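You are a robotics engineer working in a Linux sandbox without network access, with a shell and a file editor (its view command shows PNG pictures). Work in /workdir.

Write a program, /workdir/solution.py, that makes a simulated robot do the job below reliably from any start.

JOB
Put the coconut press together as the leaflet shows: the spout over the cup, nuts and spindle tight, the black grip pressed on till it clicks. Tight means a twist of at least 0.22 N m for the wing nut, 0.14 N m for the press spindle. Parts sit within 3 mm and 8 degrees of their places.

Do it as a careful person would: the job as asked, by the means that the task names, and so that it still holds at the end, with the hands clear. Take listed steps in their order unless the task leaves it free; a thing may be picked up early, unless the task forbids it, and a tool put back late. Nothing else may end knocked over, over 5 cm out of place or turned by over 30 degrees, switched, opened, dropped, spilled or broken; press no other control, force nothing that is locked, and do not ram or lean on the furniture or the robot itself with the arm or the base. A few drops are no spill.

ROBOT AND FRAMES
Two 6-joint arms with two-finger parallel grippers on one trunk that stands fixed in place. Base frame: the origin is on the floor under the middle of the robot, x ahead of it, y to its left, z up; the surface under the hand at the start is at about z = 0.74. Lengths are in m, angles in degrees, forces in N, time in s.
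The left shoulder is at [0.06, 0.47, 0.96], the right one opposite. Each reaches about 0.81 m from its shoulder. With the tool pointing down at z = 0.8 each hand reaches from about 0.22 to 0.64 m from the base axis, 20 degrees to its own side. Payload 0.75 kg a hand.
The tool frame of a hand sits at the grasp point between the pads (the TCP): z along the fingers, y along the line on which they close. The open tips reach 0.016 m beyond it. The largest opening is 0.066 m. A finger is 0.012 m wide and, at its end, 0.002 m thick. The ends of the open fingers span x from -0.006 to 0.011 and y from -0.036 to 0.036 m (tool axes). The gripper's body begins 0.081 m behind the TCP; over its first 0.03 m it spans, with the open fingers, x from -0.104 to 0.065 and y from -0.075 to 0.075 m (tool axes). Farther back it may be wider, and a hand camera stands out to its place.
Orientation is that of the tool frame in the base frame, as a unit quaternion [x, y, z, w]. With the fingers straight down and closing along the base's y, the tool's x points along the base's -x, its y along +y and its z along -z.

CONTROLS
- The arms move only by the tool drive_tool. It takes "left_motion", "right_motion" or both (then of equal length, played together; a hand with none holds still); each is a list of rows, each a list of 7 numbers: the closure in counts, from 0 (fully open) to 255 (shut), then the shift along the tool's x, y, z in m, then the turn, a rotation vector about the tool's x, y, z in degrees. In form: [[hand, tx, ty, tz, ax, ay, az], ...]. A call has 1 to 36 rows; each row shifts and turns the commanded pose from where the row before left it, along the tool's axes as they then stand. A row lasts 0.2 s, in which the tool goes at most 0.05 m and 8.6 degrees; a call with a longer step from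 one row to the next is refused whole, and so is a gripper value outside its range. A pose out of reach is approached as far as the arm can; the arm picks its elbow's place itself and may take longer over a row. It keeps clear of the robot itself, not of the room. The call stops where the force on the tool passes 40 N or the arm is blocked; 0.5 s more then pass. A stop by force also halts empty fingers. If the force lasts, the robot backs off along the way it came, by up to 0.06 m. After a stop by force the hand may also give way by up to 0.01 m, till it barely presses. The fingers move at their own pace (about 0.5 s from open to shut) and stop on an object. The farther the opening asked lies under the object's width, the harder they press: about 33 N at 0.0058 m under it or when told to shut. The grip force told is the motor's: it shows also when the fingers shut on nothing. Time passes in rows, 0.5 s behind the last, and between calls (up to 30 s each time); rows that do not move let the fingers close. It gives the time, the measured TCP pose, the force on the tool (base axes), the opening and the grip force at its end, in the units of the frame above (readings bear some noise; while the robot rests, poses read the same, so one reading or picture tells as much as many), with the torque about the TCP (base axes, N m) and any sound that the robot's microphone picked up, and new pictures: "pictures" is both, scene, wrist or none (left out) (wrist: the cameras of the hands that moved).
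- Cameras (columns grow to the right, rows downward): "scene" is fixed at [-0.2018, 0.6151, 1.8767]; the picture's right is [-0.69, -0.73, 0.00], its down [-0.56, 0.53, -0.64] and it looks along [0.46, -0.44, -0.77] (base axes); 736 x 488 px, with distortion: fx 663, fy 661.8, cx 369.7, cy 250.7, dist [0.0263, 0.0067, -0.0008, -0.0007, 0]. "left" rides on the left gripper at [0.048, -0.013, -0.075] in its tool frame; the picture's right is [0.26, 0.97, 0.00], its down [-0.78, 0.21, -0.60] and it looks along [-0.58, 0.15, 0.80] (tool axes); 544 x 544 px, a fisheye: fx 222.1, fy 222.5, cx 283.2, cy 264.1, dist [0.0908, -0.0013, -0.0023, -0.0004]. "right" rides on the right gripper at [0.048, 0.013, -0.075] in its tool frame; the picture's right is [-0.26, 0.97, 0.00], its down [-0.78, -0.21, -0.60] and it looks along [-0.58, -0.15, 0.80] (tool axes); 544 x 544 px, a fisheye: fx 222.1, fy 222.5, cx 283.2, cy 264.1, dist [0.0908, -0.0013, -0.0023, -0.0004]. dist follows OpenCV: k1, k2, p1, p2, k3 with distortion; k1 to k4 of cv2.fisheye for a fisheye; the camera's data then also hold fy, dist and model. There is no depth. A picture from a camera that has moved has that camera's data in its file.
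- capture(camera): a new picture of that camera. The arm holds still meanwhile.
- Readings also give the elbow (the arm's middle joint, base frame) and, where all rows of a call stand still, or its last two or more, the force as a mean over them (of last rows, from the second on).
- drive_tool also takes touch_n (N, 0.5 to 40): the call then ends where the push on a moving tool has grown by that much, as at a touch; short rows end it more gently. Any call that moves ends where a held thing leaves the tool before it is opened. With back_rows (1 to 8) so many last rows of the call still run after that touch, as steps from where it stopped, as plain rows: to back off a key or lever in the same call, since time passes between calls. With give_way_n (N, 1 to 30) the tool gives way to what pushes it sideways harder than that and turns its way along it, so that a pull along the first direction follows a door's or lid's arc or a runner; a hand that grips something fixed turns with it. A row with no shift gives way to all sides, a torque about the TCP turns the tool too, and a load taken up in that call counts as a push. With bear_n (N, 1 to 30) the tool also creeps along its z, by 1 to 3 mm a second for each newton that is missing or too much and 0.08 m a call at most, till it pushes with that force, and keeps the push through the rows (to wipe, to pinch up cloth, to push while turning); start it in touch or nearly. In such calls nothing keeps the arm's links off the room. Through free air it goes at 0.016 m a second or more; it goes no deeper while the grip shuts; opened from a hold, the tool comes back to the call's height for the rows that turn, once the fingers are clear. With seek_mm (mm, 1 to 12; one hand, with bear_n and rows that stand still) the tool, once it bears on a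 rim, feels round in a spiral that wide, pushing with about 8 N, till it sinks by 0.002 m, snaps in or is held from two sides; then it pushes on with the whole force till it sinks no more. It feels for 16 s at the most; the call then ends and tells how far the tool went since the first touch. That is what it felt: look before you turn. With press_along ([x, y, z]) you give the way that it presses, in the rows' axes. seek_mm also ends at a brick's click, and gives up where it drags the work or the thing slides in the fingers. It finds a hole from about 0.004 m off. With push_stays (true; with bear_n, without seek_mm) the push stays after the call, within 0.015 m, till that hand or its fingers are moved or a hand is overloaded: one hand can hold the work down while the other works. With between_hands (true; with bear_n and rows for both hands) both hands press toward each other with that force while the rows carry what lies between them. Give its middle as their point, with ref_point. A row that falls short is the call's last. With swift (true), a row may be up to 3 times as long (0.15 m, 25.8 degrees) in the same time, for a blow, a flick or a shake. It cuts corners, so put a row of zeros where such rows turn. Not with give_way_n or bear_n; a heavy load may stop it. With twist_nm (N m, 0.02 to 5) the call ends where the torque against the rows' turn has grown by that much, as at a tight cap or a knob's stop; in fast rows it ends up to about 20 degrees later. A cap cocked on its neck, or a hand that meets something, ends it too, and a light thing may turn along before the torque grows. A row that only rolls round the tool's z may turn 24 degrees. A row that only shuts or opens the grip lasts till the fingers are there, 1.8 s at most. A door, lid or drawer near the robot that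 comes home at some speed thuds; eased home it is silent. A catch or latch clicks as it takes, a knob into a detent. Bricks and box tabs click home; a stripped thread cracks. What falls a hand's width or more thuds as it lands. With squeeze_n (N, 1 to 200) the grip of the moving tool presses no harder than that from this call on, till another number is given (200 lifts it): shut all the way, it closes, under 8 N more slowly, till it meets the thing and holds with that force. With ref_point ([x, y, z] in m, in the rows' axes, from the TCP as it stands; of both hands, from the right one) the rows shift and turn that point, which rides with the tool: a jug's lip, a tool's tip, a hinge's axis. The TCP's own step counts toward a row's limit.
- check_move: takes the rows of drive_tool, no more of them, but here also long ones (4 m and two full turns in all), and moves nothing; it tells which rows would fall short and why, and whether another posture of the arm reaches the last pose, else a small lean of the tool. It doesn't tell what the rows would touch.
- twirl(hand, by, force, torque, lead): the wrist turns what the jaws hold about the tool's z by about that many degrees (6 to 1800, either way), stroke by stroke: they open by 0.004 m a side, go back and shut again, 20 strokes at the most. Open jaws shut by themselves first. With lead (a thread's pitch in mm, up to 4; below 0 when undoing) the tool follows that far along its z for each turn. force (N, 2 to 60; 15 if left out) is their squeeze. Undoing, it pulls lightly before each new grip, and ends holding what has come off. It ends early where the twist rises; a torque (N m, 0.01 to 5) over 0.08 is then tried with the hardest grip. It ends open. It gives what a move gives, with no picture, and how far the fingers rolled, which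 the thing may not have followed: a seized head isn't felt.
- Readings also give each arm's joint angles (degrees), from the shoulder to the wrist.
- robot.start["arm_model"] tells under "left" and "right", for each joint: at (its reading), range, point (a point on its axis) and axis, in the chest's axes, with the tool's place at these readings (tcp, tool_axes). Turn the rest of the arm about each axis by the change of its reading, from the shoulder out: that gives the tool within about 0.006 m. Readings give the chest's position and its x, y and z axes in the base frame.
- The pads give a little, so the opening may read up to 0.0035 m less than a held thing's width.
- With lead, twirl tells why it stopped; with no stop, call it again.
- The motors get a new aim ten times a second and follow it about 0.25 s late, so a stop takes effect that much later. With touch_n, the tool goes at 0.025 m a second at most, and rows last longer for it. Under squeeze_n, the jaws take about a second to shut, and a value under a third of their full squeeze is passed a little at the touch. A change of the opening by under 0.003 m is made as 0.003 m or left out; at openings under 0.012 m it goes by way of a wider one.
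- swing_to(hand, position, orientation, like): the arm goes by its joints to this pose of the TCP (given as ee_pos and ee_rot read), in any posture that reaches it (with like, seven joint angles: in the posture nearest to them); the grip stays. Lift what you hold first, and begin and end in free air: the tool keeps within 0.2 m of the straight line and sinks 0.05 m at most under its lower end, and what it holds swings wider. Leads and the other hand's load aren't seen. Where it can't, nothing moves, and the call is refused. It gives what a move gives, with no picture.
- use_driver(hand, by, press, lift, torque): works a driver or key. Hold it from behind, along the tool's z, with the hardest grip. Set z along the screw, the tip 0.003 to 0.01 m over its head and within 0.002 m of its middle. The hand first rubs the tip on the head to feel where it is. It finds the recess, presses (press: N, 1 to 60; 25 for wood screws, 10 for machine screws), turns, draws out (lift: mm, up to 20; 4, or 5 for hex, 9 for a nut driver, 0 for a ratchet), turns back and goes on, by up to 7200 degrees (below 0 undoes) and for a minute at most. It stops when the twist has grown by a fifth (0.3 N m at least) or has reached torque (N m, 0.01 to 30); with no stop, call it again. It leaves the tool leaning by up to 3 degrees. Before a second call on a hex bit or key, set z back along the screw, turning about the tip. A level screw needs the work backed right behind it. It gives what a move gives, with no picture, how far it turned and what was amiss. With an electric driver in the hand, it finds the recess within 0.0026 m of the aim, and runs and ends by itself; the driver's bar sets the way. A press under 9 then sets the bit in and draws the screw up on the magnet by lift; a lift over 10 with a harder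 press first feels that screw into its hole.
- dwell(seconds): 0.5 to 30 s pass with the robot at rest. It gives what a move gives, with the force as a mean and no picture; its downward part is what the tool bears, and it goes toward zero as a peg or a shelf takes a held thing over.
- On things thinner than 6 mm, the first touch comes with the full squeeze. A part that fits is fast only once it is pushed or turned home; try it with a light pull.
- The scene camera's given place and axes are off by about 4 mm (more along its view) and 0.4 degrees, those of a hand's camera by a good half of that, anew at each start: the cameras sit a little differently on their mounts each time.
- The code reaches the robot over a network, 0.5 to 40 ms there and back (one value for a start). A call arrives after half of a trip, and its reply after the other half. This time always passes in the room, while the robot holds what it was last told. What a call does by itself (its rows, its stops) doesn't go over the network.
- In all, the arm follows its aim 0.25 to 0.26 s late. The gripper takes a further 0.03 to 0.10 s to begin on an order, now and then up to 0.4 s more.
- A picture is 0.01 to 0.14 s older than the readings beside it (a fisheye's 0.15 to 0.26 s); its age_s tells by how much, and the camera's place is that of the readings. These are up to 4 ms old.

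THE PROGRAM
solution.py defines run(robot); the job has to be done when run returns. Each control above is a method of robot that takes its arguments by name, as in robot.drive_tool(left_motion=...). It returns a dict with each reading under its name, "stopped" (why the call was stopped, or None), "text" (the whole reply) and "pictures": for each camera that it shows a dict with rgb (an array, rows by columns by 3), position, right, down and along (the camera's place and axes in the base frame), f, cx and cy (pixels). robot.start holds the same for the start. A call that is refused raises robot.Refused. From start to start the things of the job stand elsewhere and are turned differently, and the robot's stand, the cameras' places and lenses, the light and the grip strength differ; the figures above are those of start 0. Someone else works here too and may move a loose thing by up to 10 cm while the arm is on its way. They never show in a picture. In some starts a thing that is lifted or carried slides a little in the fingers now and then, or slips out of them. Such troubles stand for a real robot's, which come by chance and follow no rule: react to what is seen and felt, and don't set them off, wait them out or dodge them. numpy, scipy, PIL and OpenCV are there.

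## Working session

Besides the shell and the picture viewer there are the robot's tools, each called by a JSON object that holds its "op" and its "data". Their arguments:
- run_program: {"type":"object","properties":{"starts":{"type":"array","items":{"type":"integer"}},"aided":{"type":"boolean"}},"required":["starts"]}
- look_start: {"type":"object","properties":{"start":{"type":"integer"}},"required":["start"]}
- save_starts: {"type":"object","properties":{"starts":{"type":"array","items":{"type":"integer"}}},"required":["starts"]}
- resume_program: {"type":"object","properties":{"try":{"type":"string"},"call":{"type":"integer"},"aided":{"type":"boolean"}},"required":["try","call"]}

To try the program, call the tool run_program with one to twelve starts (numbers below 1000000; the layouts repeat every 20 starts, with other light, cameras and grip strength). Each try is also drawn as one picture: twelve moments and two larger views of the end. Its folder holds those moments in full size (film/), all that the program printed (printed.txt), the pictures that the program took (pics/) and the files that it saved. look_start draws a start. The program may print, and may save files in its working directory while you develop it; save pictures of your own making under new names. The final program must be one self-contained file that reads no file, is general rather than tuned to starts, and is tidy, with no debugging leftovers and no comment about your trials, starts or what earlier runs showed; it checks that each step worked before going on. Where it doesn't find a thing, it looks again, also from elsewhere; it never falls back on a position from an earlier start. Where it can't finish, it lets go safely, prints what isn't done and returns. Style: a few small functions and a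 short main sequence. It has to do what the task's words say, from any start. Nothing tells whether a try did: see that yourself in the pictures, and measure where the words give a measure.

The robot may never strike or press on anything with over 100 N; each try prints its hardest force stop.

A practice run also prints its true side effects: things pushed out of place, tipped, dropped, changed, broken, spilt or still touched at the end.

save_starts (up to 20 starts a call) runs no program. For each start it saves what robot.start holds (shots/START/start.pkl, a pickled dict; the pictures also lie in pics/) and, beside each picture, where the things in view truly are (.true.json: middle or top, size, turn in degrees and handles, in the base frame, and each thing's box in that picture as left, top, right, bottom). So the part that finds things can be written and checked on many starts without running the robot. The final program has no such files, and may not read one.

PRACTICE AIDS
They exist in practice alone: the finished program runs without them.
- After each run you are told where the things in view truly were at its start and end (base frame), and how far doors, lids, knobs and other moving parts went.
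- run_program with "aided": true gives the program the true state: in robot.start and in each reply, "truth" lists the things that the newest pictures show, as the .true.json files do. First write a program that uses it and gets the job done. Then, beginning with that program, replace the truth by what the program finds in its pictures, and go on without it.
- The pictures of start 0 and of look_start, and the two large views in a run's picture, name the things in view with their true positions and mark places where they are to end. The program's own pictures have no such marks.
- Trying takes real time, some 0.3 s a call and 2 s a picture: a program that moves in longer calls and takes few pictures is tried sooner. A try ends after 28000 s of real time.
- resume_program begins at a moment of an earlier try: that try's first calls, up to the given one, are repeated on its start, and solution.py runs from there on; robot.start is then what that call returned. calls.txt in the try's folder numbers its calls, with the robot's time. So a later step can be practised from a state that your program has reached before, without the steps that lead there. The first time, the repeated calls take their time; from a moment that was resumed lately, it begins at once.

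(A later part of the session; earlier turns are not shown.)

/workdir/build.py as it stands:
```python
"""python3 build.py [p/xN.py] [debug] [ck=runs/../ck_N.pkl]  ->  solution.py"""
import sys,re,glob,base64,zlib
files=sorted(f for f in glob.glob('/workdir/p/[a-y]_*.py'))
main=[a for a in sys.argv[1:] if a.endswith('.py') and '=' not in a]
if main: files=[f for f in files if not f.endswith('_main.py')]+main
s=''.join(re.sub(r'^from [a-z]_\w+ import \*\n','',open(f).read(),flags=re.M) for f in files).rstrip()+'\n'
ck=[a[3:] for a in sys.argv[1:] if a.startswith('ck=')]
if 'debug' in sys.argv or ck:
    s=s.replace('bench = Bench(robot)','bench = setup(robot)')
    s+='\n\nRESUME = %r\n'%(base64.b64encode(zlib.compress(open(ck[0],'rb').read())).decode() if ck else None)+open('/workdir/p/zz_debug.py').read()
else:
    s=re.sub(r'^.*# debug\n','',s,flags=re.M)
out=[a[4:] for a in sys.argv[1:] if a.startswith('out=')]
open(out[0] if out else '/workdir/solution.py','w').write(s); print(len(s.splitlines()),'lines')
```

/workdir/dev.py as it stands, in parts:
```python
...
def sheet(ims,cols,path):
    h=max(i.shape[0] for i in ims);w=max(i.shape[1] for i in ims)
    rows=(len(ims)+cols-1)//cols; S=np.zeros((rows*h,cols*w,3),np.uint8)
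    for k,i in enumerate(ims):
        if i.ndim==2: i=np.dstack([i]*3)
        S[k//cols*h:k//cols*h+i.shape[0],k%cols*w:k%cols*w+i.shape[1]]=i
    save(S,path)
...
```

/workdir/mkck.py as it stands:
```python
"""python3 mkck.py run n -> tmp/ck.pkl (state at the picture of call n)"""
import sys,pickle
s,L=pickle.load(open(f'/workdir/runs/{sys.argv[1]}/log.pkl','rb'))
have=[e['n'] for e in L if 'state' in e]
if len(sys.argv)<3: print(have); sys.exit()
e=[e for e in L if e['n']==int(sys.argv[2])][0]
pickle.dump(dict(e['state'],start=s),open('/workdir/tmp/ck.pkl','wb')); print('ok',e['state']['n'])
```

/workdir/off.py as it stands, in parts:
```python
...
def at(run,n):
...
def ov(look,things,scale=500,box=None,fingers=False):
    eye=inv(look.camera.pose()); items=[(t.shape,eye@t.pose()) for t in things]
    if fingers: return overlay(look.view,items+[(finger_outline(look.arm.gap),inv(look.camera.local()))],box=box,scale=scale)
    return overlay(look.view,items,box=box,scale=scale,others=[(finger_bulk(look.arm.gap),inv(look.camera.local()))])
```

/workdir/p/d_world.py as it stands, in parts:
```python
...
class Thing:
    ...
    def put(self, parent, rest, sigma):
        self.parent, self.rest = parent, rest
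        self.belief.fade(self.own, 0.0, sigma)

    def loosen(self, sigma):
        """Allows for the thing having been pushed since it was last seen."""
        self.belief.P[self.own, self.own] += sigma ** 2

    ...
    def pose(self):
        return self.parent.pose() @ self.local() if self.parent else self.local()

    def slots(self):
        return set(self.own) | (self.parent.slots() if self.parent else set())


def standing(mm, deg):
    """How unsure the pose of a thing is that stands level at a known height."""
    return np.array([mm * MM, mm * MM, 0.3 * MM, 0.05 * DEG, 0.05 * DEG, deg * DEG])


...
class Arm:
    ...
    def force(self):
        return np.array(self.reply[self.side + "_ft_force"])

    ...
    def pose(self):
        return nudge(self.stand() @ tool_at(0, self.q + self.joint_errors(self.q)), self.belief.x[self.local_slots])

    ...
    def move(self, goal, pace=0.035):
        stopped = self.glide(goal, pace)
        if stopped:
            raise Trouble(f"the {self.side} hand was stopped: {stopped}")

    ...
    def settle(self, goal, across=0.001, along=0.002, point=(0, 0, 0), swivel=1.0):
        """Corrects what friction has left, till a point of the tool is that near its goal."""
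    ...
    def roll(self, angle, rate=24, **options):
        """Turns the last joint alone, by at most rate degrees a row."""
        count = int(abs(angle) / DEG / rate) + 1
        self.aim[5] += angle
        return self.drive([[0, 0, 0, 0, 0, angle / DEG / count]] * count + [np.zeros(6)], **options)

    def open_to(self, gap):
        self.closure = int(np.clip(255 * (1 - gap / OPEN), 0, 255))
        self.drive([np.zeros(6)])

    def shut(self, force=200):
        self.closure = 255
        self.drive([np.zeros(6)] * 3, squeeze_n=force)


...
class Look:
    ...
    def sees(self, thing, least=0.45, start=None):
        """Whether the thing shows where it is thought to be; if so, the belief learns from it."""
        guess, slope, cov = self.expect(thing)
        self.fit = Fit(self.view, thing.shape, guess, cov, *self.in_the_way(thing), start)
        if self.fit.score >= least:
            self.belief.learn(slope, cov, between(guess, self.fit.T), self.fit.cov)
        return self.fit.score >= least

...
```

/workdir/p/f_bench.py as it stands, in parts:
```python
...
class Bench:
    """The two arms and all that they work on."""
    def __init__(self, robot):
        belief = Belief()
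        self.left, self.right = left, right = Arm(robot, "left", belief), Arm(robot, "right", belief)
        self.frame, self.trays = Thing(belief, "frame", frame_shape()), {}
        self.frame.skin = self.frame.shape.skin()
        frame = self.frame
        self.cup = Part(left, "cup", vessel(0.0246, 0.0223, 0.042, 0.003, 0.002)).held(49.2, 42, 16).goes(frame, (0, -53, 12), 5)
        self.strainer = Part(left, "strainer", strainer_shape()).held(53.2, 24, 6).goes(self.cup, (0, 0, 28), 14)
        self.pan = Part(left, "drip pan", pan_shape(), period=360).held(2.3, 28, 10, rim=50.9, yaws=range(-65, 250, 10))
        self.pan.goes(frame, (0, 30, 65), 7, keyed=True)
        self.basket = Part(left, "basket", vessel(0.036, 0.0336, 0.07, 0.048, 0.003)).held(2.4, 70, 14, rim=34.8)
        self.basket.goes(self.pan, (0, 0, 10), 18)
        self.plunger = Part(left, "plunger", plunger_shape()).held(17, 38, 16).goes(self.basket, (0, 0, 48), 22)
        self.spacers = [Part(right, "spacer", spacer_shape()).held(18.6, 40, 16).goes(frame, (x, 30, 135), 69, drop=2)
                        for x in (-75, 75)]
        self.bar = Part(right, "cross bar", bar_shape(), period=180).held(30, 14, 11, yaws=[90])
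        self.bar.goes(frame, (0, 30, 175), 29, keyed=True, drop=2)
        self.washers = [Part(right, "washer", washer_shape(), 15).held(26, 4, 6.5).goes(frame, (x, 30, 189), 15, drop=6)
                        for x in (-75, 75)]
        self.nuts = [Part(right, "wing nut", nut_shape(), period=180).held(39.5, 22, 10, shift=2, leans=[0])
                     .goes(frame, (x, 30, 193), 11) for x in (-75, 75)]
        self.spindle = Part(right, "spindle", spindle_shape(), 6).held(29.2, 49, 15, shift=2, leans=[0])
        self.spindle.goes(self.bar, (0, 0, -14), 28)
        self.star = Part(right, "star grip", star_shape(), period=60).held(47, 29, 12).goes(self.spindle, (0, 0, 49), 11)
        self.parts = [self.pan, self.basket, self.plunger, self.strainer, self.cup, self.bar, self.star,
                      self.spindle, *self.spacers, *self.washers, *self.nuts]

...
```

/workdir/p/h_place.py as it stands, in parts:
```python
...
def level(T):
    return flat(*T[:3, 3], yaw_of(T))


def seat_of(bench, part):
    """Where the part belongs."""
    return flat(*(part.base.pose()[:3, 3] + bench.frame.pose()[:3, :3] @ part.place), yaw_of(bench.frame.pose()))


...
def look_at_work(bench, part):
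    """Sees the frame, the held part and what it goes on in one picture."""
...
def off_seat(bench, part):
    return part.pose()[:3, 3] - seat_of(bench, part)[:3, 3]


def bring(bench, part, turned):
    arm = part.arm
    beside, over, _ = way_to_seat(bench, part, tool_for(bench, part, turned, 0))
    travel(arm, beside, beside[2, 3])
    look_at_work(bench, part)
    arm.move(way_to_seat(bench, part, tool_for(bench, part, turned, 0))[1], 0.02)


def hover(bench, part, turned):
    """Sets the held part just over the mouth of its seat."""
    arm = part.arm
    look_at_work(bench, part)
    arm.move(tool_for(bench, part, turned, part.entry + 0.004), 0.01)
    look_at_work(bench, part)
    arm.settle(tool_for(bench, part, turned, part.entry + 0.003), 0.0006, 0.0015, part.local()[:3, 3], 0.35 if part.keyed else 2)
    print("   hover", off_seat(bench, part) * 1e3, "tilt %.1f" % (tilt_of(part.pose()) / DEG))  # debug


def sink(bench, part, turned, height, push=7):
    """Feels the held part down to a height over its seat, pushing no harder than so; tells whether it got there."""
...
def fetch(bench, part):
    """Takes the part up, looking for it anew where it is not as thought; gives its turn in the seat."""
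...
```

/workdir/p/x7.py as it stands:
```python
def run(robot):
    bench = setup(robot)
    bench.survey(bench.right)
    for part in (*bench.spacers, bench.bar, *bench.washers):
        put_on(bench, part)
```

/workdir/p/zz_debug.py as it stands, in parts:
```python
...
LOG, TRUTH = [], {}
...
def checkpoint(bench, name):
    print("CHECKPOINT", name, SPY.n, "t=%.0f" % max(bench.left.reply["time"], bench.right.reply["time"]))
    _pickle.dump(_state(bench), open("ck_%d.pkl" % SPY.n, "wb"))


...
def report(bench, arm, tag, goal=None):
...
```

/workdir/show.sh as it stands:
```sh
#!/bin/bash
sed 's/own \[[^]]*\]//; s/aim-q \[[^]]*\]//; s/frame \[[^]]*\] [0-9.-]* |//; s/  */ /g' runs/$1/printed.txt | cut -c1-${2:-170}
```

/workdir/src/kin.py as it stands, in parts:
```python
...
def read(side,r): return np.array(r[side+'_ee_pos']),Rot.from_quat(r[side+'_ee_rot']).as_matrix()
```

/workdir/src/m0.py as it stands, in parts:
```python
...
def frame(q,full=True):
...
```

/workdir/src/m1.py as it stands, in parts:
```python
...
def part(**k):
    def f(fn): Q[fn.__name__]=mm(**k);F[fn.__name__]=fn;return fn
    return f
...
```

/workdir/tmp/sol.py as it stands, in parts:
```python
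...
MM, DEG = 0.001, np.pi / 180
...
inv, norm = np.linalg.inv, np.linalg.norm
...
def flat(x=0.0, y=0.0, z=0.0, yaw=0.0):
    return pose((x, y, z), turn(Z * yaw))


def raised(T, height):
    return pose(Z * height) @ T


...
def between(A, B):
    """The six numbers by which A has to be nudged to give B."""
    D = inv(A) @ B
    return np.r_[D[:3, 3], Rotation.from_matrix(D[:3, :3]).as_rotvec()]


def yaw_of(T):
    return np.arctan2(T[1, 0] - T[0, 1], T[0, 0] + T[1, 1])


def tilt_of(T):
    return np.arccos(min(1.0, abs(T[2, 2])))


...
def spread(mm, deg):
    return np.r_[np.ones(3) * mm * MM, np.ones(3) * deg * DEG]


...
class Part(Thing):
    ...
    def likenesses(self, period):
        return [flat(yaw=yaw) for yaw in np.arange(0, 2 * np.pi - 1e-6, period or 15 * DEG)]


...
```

```bash
cd /workdir && ./show.sh 020_start3 200
```

```text
 #630 sees frame True 0.83/0.30 moved [ 0.12 -0.15 -0.1 ] | err [ 2.3 -4.9 0.5] tilt 0.2 true 0
 #630 sees wing nut True 0.56/1.00 moved [ 0.27 -0.08 0.15] | err [ 2.2 -5.3 0.9] tilt 0.0 true 0
#636 back: tcp [408.95 -63. 962.22] gap 52.2 F [-1.4 -1.7 0.7] T [0.03 0. 0.02] 
 j5 -92.5 lag 0.02 off [ 0.11 -0.03 0.21] yaw 52.2 TRUE ([0.407, -0.058, 0.944], 52.0, 0, [0.933, 0.955])
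 #639 drive_tool: stopped in row 16 (right hand): the torque grew by the amount asked; the commanded pose is now the measured one 
stopped in row 16 (right hand): the torque grew by the amount asked; the commanded pose is now the measured one
#639 stopped: tcp [409.22 -62.44 961.43] gap 39.2 F [2.3 2.7 6.2] T [-0.19 0.03 -0.11] 
 j5 55.7 lag 0.00 off [ 0.11 -0.03 0.21] yaw 52.2 TRUE ([0.407, -0.058, 0.944], -96.0, 0, [0.933, 0.955])
#640 shut: tcp [409.12 -62.54 961.42] gap 38.8 F [2.3 2.2 3.7] T [-0.26 0.04 -0.11] 
 j5 55.2 lag 0.49 off [ 0.11 -0.03 0.21] yaw 52.2 TRUE ([0.407, -0.058, 0.944], -96.0, 0, [0.933, 0.955])
 j5 55.8 lag 1.91 Tz 0.11 gap 38.8 ff 26.2 [-0.6 0.3 -0.5]
 j5 57.4 lag 2.29 Tz 0.14 gap 38.8 ff 26.9 [-3.2 -3.6 -2.7]
 j5 59.4 lag 2.30 Tz 0.16 gap 38.8 ff 26.4 [-3.7 -3.9 -3.4]
 j5 61.2 lag 2.46 Tz 0.18 gap 38.8 ff 26.4 [0.8 0.4 2.4]
 j5 63.2 lag 2.53 Tz 0.19 gap 38.8 ff 26.3 [-0.9 -1.8 -0.5]
 j5 64.9 lag 2.79 Tz 0.21 gap 38.8 ff 26.9 [-0.6 -2.7 0.1]
 j5 66.9 lag 2.83 Tz 0.21 gap 38.8 ff 27.0 [-0.1 -1.6 0.6]
 j5 68.7 lag 3.05 Tz 0.24 gap 38.8 ff 25.8 [-0.3 -1. 0.9]
 j5 70.8 lag 2.87 Tz 0.30 gap 38.8 ff 26.5 [ 0.5 -0.7 -1.1]
 j5 72.4 lag 3.31 Tz 0.31 gap 38.8 ff 25.9 [-1.3 -0.6 0.5]
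 j5 74.4 lag 3.33 Tz 0.34 gap 38.8 ff 26.4 [2.2 2.3 1.9]
 j5 76.3 lag 3.41 Tz 0.35 gap 38.8 ff 26.1 [-0.5 -0.1 -0.5]
 j5 78.3 lag 3.38 Tz 0.37 gap 38.8 ff 26.5 [-0.1 -0.4 0.6]
 j5 80.0 lag 3.67 Tz 0.39 gap 38.8 ff 26.0 [-1.3 -0.8 -0.6]
 j5 82.2 lag 3.48 Tz 0.39 gap 38.8 ff 26.5 [ 1.3 -0.2 1.1]
 j5 84.6 lag 3.15 Tz 0.34 gap 38.8 ff 25.8 [-1.6 -1.7 -1.9]
 j5 86.6 lag 3.12 Tz 0.23 gap 38.8 ff 26.2 [1.9 1.9 5.7]
 j5 89.0 lag 2.69 Tz 0.22 gap 38.2 ff 24.8 [-0.3 1. -0.6]
 j5 91.2 lag 2.54 Tz 0.20 gap 38.2 ff 24.3 [1.3 0.5 2.6]
 j5 93.3 lag 2.44 Tz 0.16 gap 38.0 ff 23.7 [2.1 1.7 5.9]
 j5 95.7 lag 2.03 Tz 0.17 gap 37.6 ff 23.0 [-3.5 -3.9 -3. ]
#662 end: tcp [409.36 -63.44 961.36] gap 37.6 F [-2.8 -3.3 -4. ] T [ 0.25 -0.14 0.12] 
 j5 95.8 lag 1.91 off [ 0.11 -0.03 0.21] yaw 52.2 TRUE ([0.407, -0.058, 0.944], -119.0, 0, [0.933, 0.955])
 #666 sees frame True 0.82/0.31 moved [-0.6 -0.03 0.01] | err [ 1.8 -4.9 0.6] tilt 0.2 true 0
 #666 sees wing nut True 0.53/1.00 moved [ 0.41 -0.05 -0.54] | err [ 2. -5.4 0.1] tilt 0.1 true 0
#666 seen: tcp [407.53 -64.19 959.36] gap 52.8 F [1.1 0.5 0.6] T [-0.03 -0.03 -0.01] 
 j5 -115.1 lag 0.92 off [ 0.15 -0.04 -0.41] yaw 61.8 TRUE ([0.407, -0.058, 0.944], -118.0, 0, [0.933, 0.955])
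 #668 sees frame True 0.78/0.26 moved [-0.34 0.33 -0.2 ] | err [ 1.6 -4.7 0.3] tilt 0.1 true 0
 #668 sees wing nut True 0.47/1.00 moved [-0.04 0.02 0.13] | err [ 1.8 -5.1 0. ] tilt 0.2 true 0
#677 fork: tcp [411.49 -60.4 958.89] gap 22.6 F [3.5 3. 0.6] T [-0.07 0.01 -0.04] 
 j5 9.0 lag 1.02 off [ 0.14 -0.03 -0.29] yaw 61.1 TRUE ([0.407, -0.058, 0.944], -118.0, 0, [0.933, 0.955])
 j5 11.0 lag 1.02 Tz 0.00 gap 22.6 ff 0.1 [-1.1 -0.7 -2. ]
 j5 12.9 lag 1.11 Tz -0.01 gap 22.6 ff 0.0 [3.7 4.4 0.2]
 j5 15.0 lag 1.05 Tz 0.06 gap 22.6 ff 0.2 [3.4 4.6 0.5]
 j5 16.9 lag 1.13 Tz -0.01 gap 22.6 ff 0.3 [ 2.1 2.8 -0.3]
 j5 18.8 lag 1.22 Tz 0.00 gap 22.6 ff 0.1 [3.1 3.3 0.4]
 j5 21.0 lag 0.98 Tz 0.00 gap 22.6 ff 0.2 [-0.2 0.3 -1.2]
 j5 23.2 lag 0.84 Tz 0.04 gap 22.6 ff 0.1 [ 0.5 1.1 -0.5]
 j5 24.9 lag 1.11 Tz 0.03 gap 22.6 ff 0.1 [-1.3 -2.5 -2.5]
 j5 26.9 lag 1.13 Tz -0.01 gap 22.6 ff 0.1 [3.4 4.8 1.7]
 j5 29.1 lag 0.91 Tz 0.02 gap 22.6 ff 0.0 [2.8 4.4 0.3]
 j5 30.7 lag 1.30 Tz 0.02 gap 22.6 ff 0.1 [3.6 4.4 1.2]
 j5 33.0 lag 1.03 Tz 0.02 gap 22.8 ff 0.4 [3.5 3.5 2.8]
 j5 34.9 lag 1.13 Tz 0.02 gap 22.6 ff 0.1 [5.7 5.3 1.5]
 j5 37.0 lag 1.04 Tz 0.02 gap 22.8 ff 0.1 [-1.4 -2.5 -1.3]
 j5 38.9 lag 1.14 Tz 0.00 gap 22.8 ff 0.2 [ 3.4 3.2 -0.7]
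 j5 41.0 lag 0.97 Tz 0.04 gap 22.4 ff 0.1 [ 1.8 1.3 -0.4]
 j5 42.6 lag 1.39 Tz 0.04 gap 22.4 ff 0.5 [ 0.1 -1.2 -2.6]
 j5 44.1 lag 1.95 Tz 0.15 gap 22.4 ff 0.5 [3. 2.1 0.7]
 j5 44.7 lag 3.26 Tz 0.28 gap 22.6 ff 0.5 [ 0.1 -1.1 -4. ]
 j5 46.1 lag 3.94 Tz 0.48 gap 23.0 ff 2.0 [ 1.4 -1.8 -4.2]
#698 limit 0.30: tcp [412.18 -62.22 962.91] gap 23.0 F [ 1.5 -0.6 -2.8] T [ 0.01 -0.02 0.45] 
 j5 46.4 lag 3.62 off [ 0.14 -0.03 -0.29] yaw 61.1 TRUE ([0.407, -0.058, 0.944], -122.0, 0, [0.933, 0.955])
 j5 47.4 lag 4.59 Tz 0.54 gap 23.2 ff 2.1 [-0.5 -3.2 -4.4]
#700 limit 0.45: tcp [412.27 -62.33 962.91] gap 23.2 F [-1.3 -3. -3.7] T [ 0.07 -0.1 0.46] 
 j5 47.7 lag 4.26 off [ 0.14 -0.03 -0.29] yaw 61.1 TRUE ([0.407, -0.058, 0.944], -123.0, 0, [0.933, 0.955])
 j5 49.5 lag 4.50 Tz 0.53 gap 23.2 ff 2.3 [ 1.5 -1.7 -0.6]
 j5 51.1 lag 4.94 Tz 0.62 gap 23.2 ff 2.9 [ 1.4 -3.6 -1.5]
#703 limit 0.60: tcp [412.37 -62.44 962.91] gap 23.4 F [ 0. -2.5 -2.7] T [ 0.08 -0.01 0.56] 
 j5 51.3 lag 4.71 off [ 0.14 -0.03 -0.29] yaw 61.1 TRUE ([0.407, -0.058, 0.944], -127.0, 0, [0.933, 0.955])
 j5 52.8 lag 5.19 Tz 0.65 gap 23.6 ff 3.1 [ 1.6 -1.7 1.2]
 j5 54.6 lag 5.38 Tz 0.69 gap 23.6 ff 4.1 [ 1. -1.9 1.3]
 j5 56.5 lag 5.52 Tz 0.64 gap 23.6 ff 3.7 [ 0.7 -2.7 -0.9]
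 j5 58.9 lag 5.15 Tz 0.61 gap 23.6 ff 4.1 [ 2.1 -1.3 1.6]
 j5 59.8 lag 6.22 Tz 0.79 gap 23.8 ff 3.8 [ 1.9 -0.9 1. ]
 j5 61.4 lag 6.62 Tz 0.84 gap 23.8 ff 3.5 [-0.7 -4.9 -3.6]
#710 limit 0.80: tcp [412.35 -63.07 963.23] gap 23.8 F [-1.2 -3.4 -3.6] T [ 0.06 -0.19 0.77] 
 j5 61.7 lag 6.26 off [ 0.14 -0.03 -0.29] yaw 61.1 TRUE ([0.407, -0.058, 0.944], -136.0, 0, [0.933, 0.955])
 j5 63.2 lag 6.81 Tz 0.87 gap 24.0 ff 4.8 [2.6 1.3 0.4]
 j5 65.2 lag 6.81 Tz 0.89 gap 24.0 ff 4.5 [ 0.4 -4. -5.2]
 j5 67.1 lag 6.88 Tz 0.90 gap 24.0 ff 5.2 [-2.6 -5.4 -9.4]
 j5 68.5 lag 7.46 Tz 0.95 gap 24.2 ff 5.4 [-1.1 -5.4 -5.7]
 j5 70.4 lag 7.60 Tz 1.01 gap 24.4 ff 5.0 [-1.4 -6.1 -5.1]
#716 limit 1.00: tcp [412.42 -63.59 963.33] gap 24.4 F [-2.6 -6.9 -5.6] T [ 0.07 -0.21 0.98] 
 j5 70.7 lag 7.27 off [ 0.14 -0.03 -0.29] yaw 61.1 TRUE ([0.407, -0.058, 0.944], -145.0, 0, [0.933, 0.955])
 j5 71.9 lag 8.13 Tz 1.03 gap 24.4 ff 5.5 [-3. -6.2 -4.9]
 j5 73.8 lag 8.25 Tz 1.11 gap 24.4 ff 5.7 [-1.6 -6.8 -5.1]
 j5 75.5 lag 8.49 Tz 1.14 gap 24.4 ff 6.1 [-2.6 -7.9 -6.2]
 j5 77.6 lag 8.44 Tz 1.15 gap 24.6 ff 6.5 [-2.7 -7.4 -5.7]
 j5 79.2 lag 8.80 Tz 1.25 gap 24.6 ff 6.5 [ 1.7 -2.6 0.5]
 j5 81.0 lag 9.03 Tz 1.26 gap 24.8 ff 6.8 [ 0. -5.2 -0.7]
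 j5 82.5 lag 9.48 Tz 1.28 gap 24.8 ff 7.0 [ 4.6 -1.4 3.6]
 j5 84.3 lag 9.70 Tz 1.32 gap 24.8 ff 7.3 [ 0. -5.3 -1.3]
#725 limit 1.30: tcp [412.38 -64.22 963.54] gap 25.0 F [-0.2 -4.3 -1.8] T [ 0.07 -0.16 1.29] 
 j5 84.7 lag 9.34 off [ 0.14 -0.03 -0.29] yaw 61.1 TRUE ([0.407, -0.058, 0.944], -158.0, 0, [0.933, 0.955])
#728 released: tcp [412.2 -64.11 963.39] gap 52.6 F [ 1.7 0.7 -0.1] T [-0.06 0.03 0.02] 
 j5 83.9 lag 0.73 off [ 0.14 -0.03 -0.29] yaw 61.1 TRUE ([0.407, -0.058, 0.944], -158.0, 0, [0.933, 0.955])
calls 728 cpu 1
```

```bash
cd /workdir
sed -i 's/held(39.5, 22, 10, shift=2, leans=\[0\])/held(39.5, 22, 10, shift=0, leans=[0])/; s/held(29.2, 49, 15, shift=2, leans=\[0\])/held(29.2, 49, 15, shift=0, leans=[0])/' p/f_bench.py
python3 - <<'E'
import re
f='/workdir/p/d_world.py'; s=open(f).read()
s=s.replace('''    def slots(self):
        return {*self.joint_slots''','''    def twist(self):
        return self.reply[self.side + "_wrist_torque"][2]

    def slots(self):
        return {*self.joint_slots''')
open(f,'w').write(s)
E
cat > p/i_screw.py <<'E'
from h_place import *
# ---------------------------------------------------------------- screwing

def start_thread(bench, part, turned):
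    """Sets the held part on the mouth of its thread; tells whether it has sunk in there."""
    arm = part.arm
    for _ in range(4):
        hover(bench, part, turned)
        sink(bench, part, turned, 0, 4)
        look_at_work(bench, part)
        print("   on thread", off_seat(bench, part) * 1e3, "tilt %.1f" % (tilt_of(part.pose()) / DEG))  # debug
        if off_seat(bench, part)[2] < part.entry - 0.0015:
            return True
        arm.move(raised(arm.pose(), 0.01), 0.008)
    return False


def stroke(arm, tight):
    """Turns the wrist forward, slowly where it meets resistance; gives the highest twist that it has felt."""
    peak, gap = 0.0, arm.gap
    while arm.q[5] < 115 * DEG:
        if arm.roll(min(120 * DEG - arm.q[5], 200 * DEG), 6, twist_nm=0.08):
            for _ in range(20):
                arm.roll(2 * DEG)
                peak = max(peak, arm.twist())
                print("      j5 %.1f Tz %.2f gap %.1f" % (arm.q[5] / DEG, arm.twist(), arm.gap * 1e3), arm.force())  # debug
                if peak >= tight or arm.gap < gap - 0.0008:
                    return peak
    return peak


def release_on_thread(bench, part, sunk):
    """Opens the fingers round a part that has turned with them and has gone down by about so much."""
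    seat = seat_of(bench, part)
    place = flat(*seat[:2, 3], max(seat[2, 3], part.pose()[2, 3] - sunk), yaw_of(part.pose()))
    part.put(bench.frame, inv(bench.frame.pose()) @ place, np.array([0.2 * MM, 0.2 * MM, MM, 0.2 * DEG, 0.2 * DEG, 8 * DEG]))
    part.arm.open_to(part.width + 0.013)


def take_again(bench, part):
    """Turns the open hand back, centres it on the part and shuts it."""
    arm = part.arm
    arm.roll(-(part.period or arm.q[5] + 150 * DEG))
    look = bench.look(arm)
    bench.frame.loosen(standing(1, 0.3))
    look.sees(bench.frame, 0.35)
    look.sees(part, 0.3)
    grip = min((T @ part.grips[0] for T in part.likenesses(part.period or DEG)),
               key=lambda grip: norm(between(arm.pose(), part.pose() @ grip)[3:]))
    arm.settle(level(part.pose()) @ grip, 0.0006, 0.0015, (0, 0, 0.008), 2)
    arm.shut()
    report(bench, arm, "again", level(part.pose()) @ grip)  # debug
    print("   height %.1f j5 %.0f" % (off_seat(bench, part)[2] * 1e3, arm.q[5] / DEG), _truth_of(part))  # debug
E
cat >> p/zz_debug.py <<'E'


def _truth_of(thing):
    T, key = thing.pose(), thing.name.split()[-1]
    same = [t for t in TRUTH.get("now", []) if key in t["name"] and "tray" not in t["name"]]
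    if same:
        t = min(same, key=lambda t: norm(np.array(t["centre"][:2]) - T[:2, 3]))
        return "TRUE", t["centre"], t["yaw"], t["tilt"], t["foot_top_z"]
E
cat > p/x11.py <<'E'
def screw_on(bench, part, tight, pitch):
    print("PART", part.name)
    arm = part.arm
    turned = fetch(bench, part)
    bring(bench, part, turned)
    checkpoint(bench, part.name + " over")
    if not start_thread(bench, part, turned):
        print("NOT STARTED")
    for k in range(30):
        before, height, yaw = arm.q[5], off_seat(bench, part)[2], yaw_of(part.pose())
        peak = stroke(arm, tight)
        report(bench, arm, "stroke %d peak %.2f" % (k, peak))
        seat = seat_of(bench, part)
        part.put(None, flat(*seat[:2, 3], seat[2, 3] + height, yaw - (arm.q[5] - before)), spread(1, 1))
        release_on_thread(bench, part, pitch * (arm.q[5] - before) / 2 / np.pi)
        if peak > 0.6 * tight + 0.04:
            break
        take_again(bench, part)
    arm.move(raised(arm.pose(), 0.035), 0.012)
    look = bench.look(arm); look.sees(bench.frame, .35); look.sees(part, 0.3)
    print("   DONE", off_seat(bench, part) * 1e3, _truth_of(part))
    checkpoint(bench, part.name + " done")


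def run(robot):
    bench = Bench(robot)
    arm = bench.right
    arm.move(raised(arm.pose(), 0.035), 0.012)
    screw_on(bench, bench.nuts[1], 0.33, 0.00125)
    screw_on(bench, bench.spindle, 0.4, 0.002)
    turned = fetch(bench, bench.star)
    bring(bench, bench.star, turned)
    look_at_work(bench, bench.star)
    checkpoint(bench, "star over")
E
python3 mkck.py 020_start3 728 && python3 build.py p/x11.py ck=tmp/ck.pkl
```

```text
ok 728
1551 lines
```

{"op": "resume_program", "data": {"try": "020_start3", "call": 728, "aided": true}}

```text
start 3: the program ran to its end; ended at 1248 s after 28 calls; force stops 0; side effects: press nut0 is still touched; picture: runs/021_start3/film.png
truly, at the start (base frame, m): press frame middle [0.46, 0.016, 0.842], turned -172.0 degrees; milk cup middle [0.343, 0.263, 0.764], turned -95.0 degrees; milk strainer middle [0.364, 0.376, 0.755], turned -95.0 degrees; drip pan middle [0.531, 0.362, 0.757], turned -95.0 degrees; press basket middle [0.547, 0.236, 0.778], turned -95.0 degrees; plunger middle [0.446, 0.25, 0.762], turned -95.0 degrees; post spacer middle [0.501, -0.178, 0.763], turned -89.0 degrees; post spacer middle [0.502, -0.233, 0.763], turned -89.0 degrees; cross bar middle [0.577, -0.262, 0.75], turned -89.0 degrees; thick washer middle [0.431, -0.179, 0.757], turned -89.0 degrees; thick washer middle [0.432, -0.234, 0.757], turned -89.0 degrees; wing nut middle [0.356, -0.186, 0.754], turned -89.0 degrees; wing nut middle [0.357, -0.257, 0.754], turned -89.0 degrees; press spindle middle [0.503, -0.323, 0.776], turned -89.0 degrees; star grip middle [0.408, -0.335, 0.757], turned -89.0 degrees; fittings tray middle [0.467, -0.264, 0.755], turned -89.0 degrees
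truly, at the end (base frame, m): press frame middle [0.334, -0.024, 0.842], turned 177.0 degrees; milk cup middle [0.337, 0.028, 0.773], turned 80.0 degrees; milk strainer middle [0.338, 0.028, 0.792], turned 51.0 degrees; drip pan middle [0.333, -0.042, 0.819], turned 177.0 degrees; press basket middle [0.333, -0.055, 0.85], turned -82.0 degrees; plunger middle [0.332, -0.054, 0.882], turned 81.0 degrees; post spacer middle [0.407, -0.058, 0.895], turned 177.0 degrees; post spacer middle [0.258, -0.05, 0.895], turned -48.0 degrees; cross bar middle [0.333, -0.054, 0.922], turned -3.0 degrees; thick washer middle [0.258, -0.05, 0.931], turned 87.0 degrees; thick washer middle [0.407, -0.058, 0.931], turned 176.0 degrees; wing nut middle [0.493, -0.315, 0.956], turned -155.0 degrees; wing nut middle [0.407, -0.058, 0.944], turned -158.0 degrees; press spindle middle [0.502, -0.324, 0.776], turned -89.0 degrees; star grip middle [0.407, -0.335, 0.757], turned -89.0 degrees; fittings tray middle [0.466, -0.264, 0.755], turned -89.0 degrees
] 176.7 | tcp [ 355.25 -190.63  772.17] gap 63.6 F [-0.7 -0.6 -0.8] T [ 0.03 -0.04 -0.06] aim-q [ 0.2  -0.51 -0.08 -0.35 -0.11  1.57] miss [0.35 0.14 0.61] [-0.45 -0.03  0.08]
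#744 shut: frame [335.66 -28.54] 176.7 | tcp [ 355.42 -190.54  772.45] gap 38.8 F [-0.1 -0.2 -0.2] T [ 0.04 -0.05 -0.02] aim-q [ 0.28 -0.49 -0.03 -0.58 -0.18  1.49] miss [0.52 0.23 0.89] [-0.56  0.08  0.43]
#745 lifted: frame [335.66 -28.54] 176.7 | tcp [ 355.31 -192.13  809.93] gap 38.8 F [-0.8 -0.6 -1.9] T [ 0.06 -0.06  0.03] aim-q [ 0.26 -0.78 -0.44 -0.15  0.34  1.29]
     #746 sees wing nut False 0.41/1.00 moved [0. 0. 0.] own [0. 0. 0. 0. 0. 0.] | err [ 0.1 -5.3 -0.2] tilt 0.4 true 0
     spot star grip [ 405.12 -340.55] 0.90 True
     spot spindle [ 499.93 -330.32] 0.59 True
     spot wing nut [ 429.09 -240.88] 0.32 True
     spot wing nut [ 626.31 -200.84] 0.28 True
     spot wing nut [ 610.69 -184.16] 0.24 True
     spot wing nut [ 407.27 -141.33] 0.20 True
     spot wing nut [ 379.35 -141.4 ] 0.20 True
     spot wing nut [ 620.33 -137.8 ] 0.09 True
     spot wing nut [ 531.04 -118.14] 0.36 True
     spot wing nut [ 532.54 -422.4 ] 0.34 True
     spot wing nut [ 364.37 -487.09] 0.33 True
     spot wing nut [ 568.67 -112.67] 0.30 True
     spot wing nut [ 593.65 -462.02] 0.05 True
     spot wing nut [ 586.82 -494.82] 0.03 True
     spot wing nut [ 245.37 -170.07] 0.36 True
     spot wing nut [ 244.9  -232.19] 0.34 True
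     spot wing nut [ 241.84 -201.32] 0.32 True
     spot wing nut [ 250.12 -182.49] 0.32 True
     spot wing nut [ 244.51 -269.92] 0.31 True
     spot wing nut [ 252.51 -225.28] 0.28 True
     spot wing nut [ 247.66 -427.53] 0.37 True
     spot wing nut [ 249.44 -297.11] 0.36 True
     spot wing nut [ 248.01 -335.42] 0.34 True
     spot wing nut [ 249.55 -352.56] 0.33 True
     spot wing nut [ 249.76 -252.05] 0.32 True
     spot wing nut [ 248.04 -376.22] 0.31 True
Traceback (most recent call last):
  File "solution.py", line 1538, in run
    _plain_run(SPY)
    ~~~~~~~~~~^^^^^
  File "solution.py", line 1413, in run
    screw_on(bench, bench.nuts[1], 0.33, 0.00125)
    ~~~~~~~~^^^^^^^^^^^^^^^^^^^^^^^^^^^^^^^^^^^^^
  File "solution.py", line 1388, in screw_on
    turned = fetch(bench, part)
  File "solution.py", line 1317, in fetch
    bench.survey(part.arm, part)
    ~~~~~~~~~~~~^^^^^^^^^^^^^^^^
  File "solution.py", line 1011, in survey
    raise Trouble(f"the {wanted.name} is not to be seen")
<run_path>.Trouble: the wing nut is not to be seen
calls 756 cpu 5
```

```bash
cd /workdir && ./show.sh 021_start3 170 | grep -v "sees frame"
```

```text
PART wing nut
 grip cost 0.2 lean 0 [ 43.19 29.89 107.08 3.34 42. 43.88] [63.99 21.21 79.63 3.2 77.96 68.47]
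 #733 sees wing nut True 0.67/1.00 moved [-0.31 -2.12 0.02] | err [-0.5 -4.8 0. ] tilt 0.0 true 0
 #735 sees wing nut True 0.59/1.00 moved [0.42 0.06 0.14] | err [-0.1 -4.8 0.2] tilt 0.0 true 0
#743 at grip: tcp [ 355.25 -190.63 772.17] gap 63.6 F [-0.7 -0.6 -0.8] T [ 0.03 -0.04 -0.06] miss [0.35 0.14 0.61] [-0.45 -0.03 0.08]
#744 shut: tcp [ 355.42 -190.54 772.45] gap 38.8 F [-0.1 -0.2 -0.2] T [ 0.04 -0.05 -0.02] miss [0.52 0.23 0.89] [-0.56 0.08 0.43]
#745 lifted: tcp [ 355.31 -192.13 809.93] gap 38.8 F [-0.8 -0.6 -1.9] T [ 0.06 -0.06 0.03] 
 #746 sees wing nut False 0.41/1.00 moved [0. 0. 0.] | err [ 0.1 -5.3 -0.2] tilt 0.4 true 0
 spot star grip [ 405.12 -340.55] 0.90 True
 spot spindle [ 499.93 -330.32] 0.59 True
 spot wing nut [ 429.09 -240.88] 0.32 True
 spot wing nut [ 626.31 -200.84] 0.28 True
 spot wing nut [ 610.69 -184.16] 0.24 True
 spot wing nut [ 407.27 -141.33] 0.20 True
 spot wing nut [ 379.35 -141.4 ] 0.20 True
 spot wing nut [ 620.33 -137.8 ] 0.09 True
 spot wing nut [ 531.04 -118.14] 0.36 True
 spot wing nut [ 532.54 -422.4 ] 0.34 True
 spot wing nut [ 364.37 -487.09] 0.33 True
 spot wing nut [ 568.67 -112.67] 0.30 True
 spot wing nut [ 593.65 -462.02] 0.05 True
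 spot wing nut [ 586.82 -494.82] 0.03 True
 spot wing nut [ 245.37 -170.07] 0.36 True
 spot wing nut [ 244.9 -232.19] 0.34 True
 spot wing nut [ 241.84 -201.32] 0.32 True
 spot wing nut [ 250.12 -182.49] 0.32 True
 spot wing nut [ 244.51 -269.92] 0.31 True
 spot wing nut [ 252.51 -225.28] 0.28 True
 spot wing nut [ 247.66 -427.53] 0.37 True
 spot wing nut [ 249.44 -297.11] 0.36 True
 spot wing nut [ 248.01 -335.42] 0.34 True
 spot wing nut [ 249.55 -352.56] 0.33 True
 spot wing nut [ 249.76 -252.05] 0.32 True
 spot wing nut [ 248.04 -376.22] 0.31 True
Traceback (most recent call last):
 File "solution.py", line 1538, in run
 _plain_run(SPY)
 ~~~~~~~~~~^^^^^
 File "solution.py", line 1413, in run
 screw_on(bench, bench.nuts[1], 0.33, 0.00125)
 ~~~~~~~~^^^^^^^^^^^^^^^^^^^^^^^^^^^^^^^^^^^^^
 File "solution.py", line 1388, in screw_on
 turned = fetch(bench, part)
 File "solution.py", line 1317, in fetch
 bench.survey(part.arm, part)
 ~~~~~~~~~~~~^^^^^^^^^^^^^^^^
 File "solution.py", line 1011, in survey
 raise Trouble(f"the {wanted.name} is not to be seen")
<run_path>.Trouble: the wing nut is not to be seen
calls 756 cpu 5
```

```bash
cd /workdir && cat tmp/bf.py; python3 - <<'E'
from off import *
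ims=[]
for run,n,k in (('021_start3',735,1),('021_start3',746,1),('020_start3',630,0),('020_start3',668,0),('016_start0',458,0),('016_start3',484,0)):
    b,look=at(run,n); nut=b.nuts[k]
    if nut.parent is None: nut.loosen(standing(1,1))
    look.sees(nut,0.2)
    ims.append(ov(look,[nut],520))
sheet(ims,3,'tmp/a.png')
E
```

```text
from off import *
def make(q):
    shape = Shape(0.003)
    corners = np.array([[-1, -1], [1, -1], [1, 1], [-1, 1], [-1, -1]]) * [q['a'], q['b']]
    for a, b in zip(corners, corners[1:]):
        shape.line([*a, q['h']], [*b, q['h']], RED, facing=-1).line([*a, q['h0']], [*b, q['h0']], RED, facing=1)
    shape.circle(q['pr'], q['pz'], LIGHT, at=(0, q['py'])).lathe([(0, q['pz']), (q['pr'], q['pz']), (q['pr'], 0)], (0, q['py']))
    shape.step = 0.0015
    for x in (-q['x'], q['x']):
        at = (x, q['y'])
        shape.circle(q['fr'], q['fz'], UNRED, at=at).circle(q['sr'], q['sz'], LIGHT, at=at).circle(q['tr'], q['tz'], LIGHT, at=at)
        shape.wall(q['r1'], 0.013, q['r1'], 0.1335, ANY, 0.5, at).wall(q['r2'], 0.1335, q['r2'], 0.202, ANY, 0.5, at)
        shape.lathe([(0, q['tz']), (q['tr'], q['tz']), (q['r2'], q['tz']-.002), (q['r2'], q['sz']), (q['r1'], q['sz']), (q['r1'], 0)], at)
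    shape.circle(q['ri'], q['rz'], DARK, at=(0, q['ry']), facing=-1).circle(q['ro'], q['rz'], LIGHT, at=(0, q['ry']), facing=1)
    shape.step = 0.003
    return shape
q=dict(a=.1,b=.09,h=.009,h0=0.004,pr=.028,pz=.071,py=.03,x=.0753,y=.03,fr=.0116,fz=.013,sr=.007,sz=.1335,tr=.00315,tz=.204,r1=.007,r2=.004,ri=.026,ro=.028,rz=.0145,ry=-.054)
obs=[];ims=[]
for run in ('010_start12','010_start9','011_start12','012_start12'):
    s,L,P=logpics(run)
    for n in P:
        b,look=at(run,n)
        if b.frame.rest is None or (look.arm.gap<.015 and run[2]=='0'): continue
        guess,slope,cov=look.expect(b.frame); o,r=look.in_the_way(b.frame)
        f=Fit(look.view,b.frame.shape,guess,cov+np.diag(spread(2,.5)**2),o,r)
        if f.score>.55 and f.shown>.3: obs.append(dict(view=look.view,T=f.T,cov=np.diag(spread(5,2)**2),others=o+[(sh,f.T@pl) for sh,pl in r],name=(run,n)))
print(len(obs))
q=bundle(make,q,[k for k in q if k not in('a','tz')],obs,8)
for o in obs[5::12][:6]: ims.append(overlay(o['view'],[(make(q),o['T'])],scale=600,others=o['others']))
sheet(ims,3,'tmp/a.png')
     #735 sees wing nut True 0.59/1.00 moved [0.44 0.08 0.18] own [-2.04 -0.12  0.19  0.01  0.    0.09] | err [-0.1 -4.7  0.2] tilt 0.0 true 0
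     #746 sees wing nut True 0.41/1.00 moved [ 0.44 -0.58  0.86] own [-0.59 -0.44  0.86 -0.83  3.13 -2.26] | err [ 0.6 -5.9  0.7] tilt 3.6 true 0
     #630 sees wing nut True 0.56/1.00 moved [ 0.23 -0.11  0.14] own [ 0.05 -0.13  0.08  0.01  0.    1.45] | err [ 2.1 -5.3  1. ] tilt 0.0 true 0
     #668 sees wing nut True 0.47/1.00 moved [-0.17  0.19 -0.06] own [ 0.08 -0.12 -0.44  0.02 -0.01 17.13] | err [ 1.9 -5.2  0.1] tilt 0.1 true 0
     #458 sees wing nut True 0.43/1.00 moved [ 0.16 -0.01 -0.07] own [-0.42  0.1   1.46 -1.95  0.88 -0.71] | err [-1.5 -5.8  2. ] tilt 0.1 true 2
     #484 sees wing nut True 0.47/1.00 moved [-0.01  0.03 -0.1 ] own [ 0.27 -1.    1.01 -0.73 -1.39  0.31] | err [ 2.5 -5.7  1.2] tilt 0.1 true 1
```

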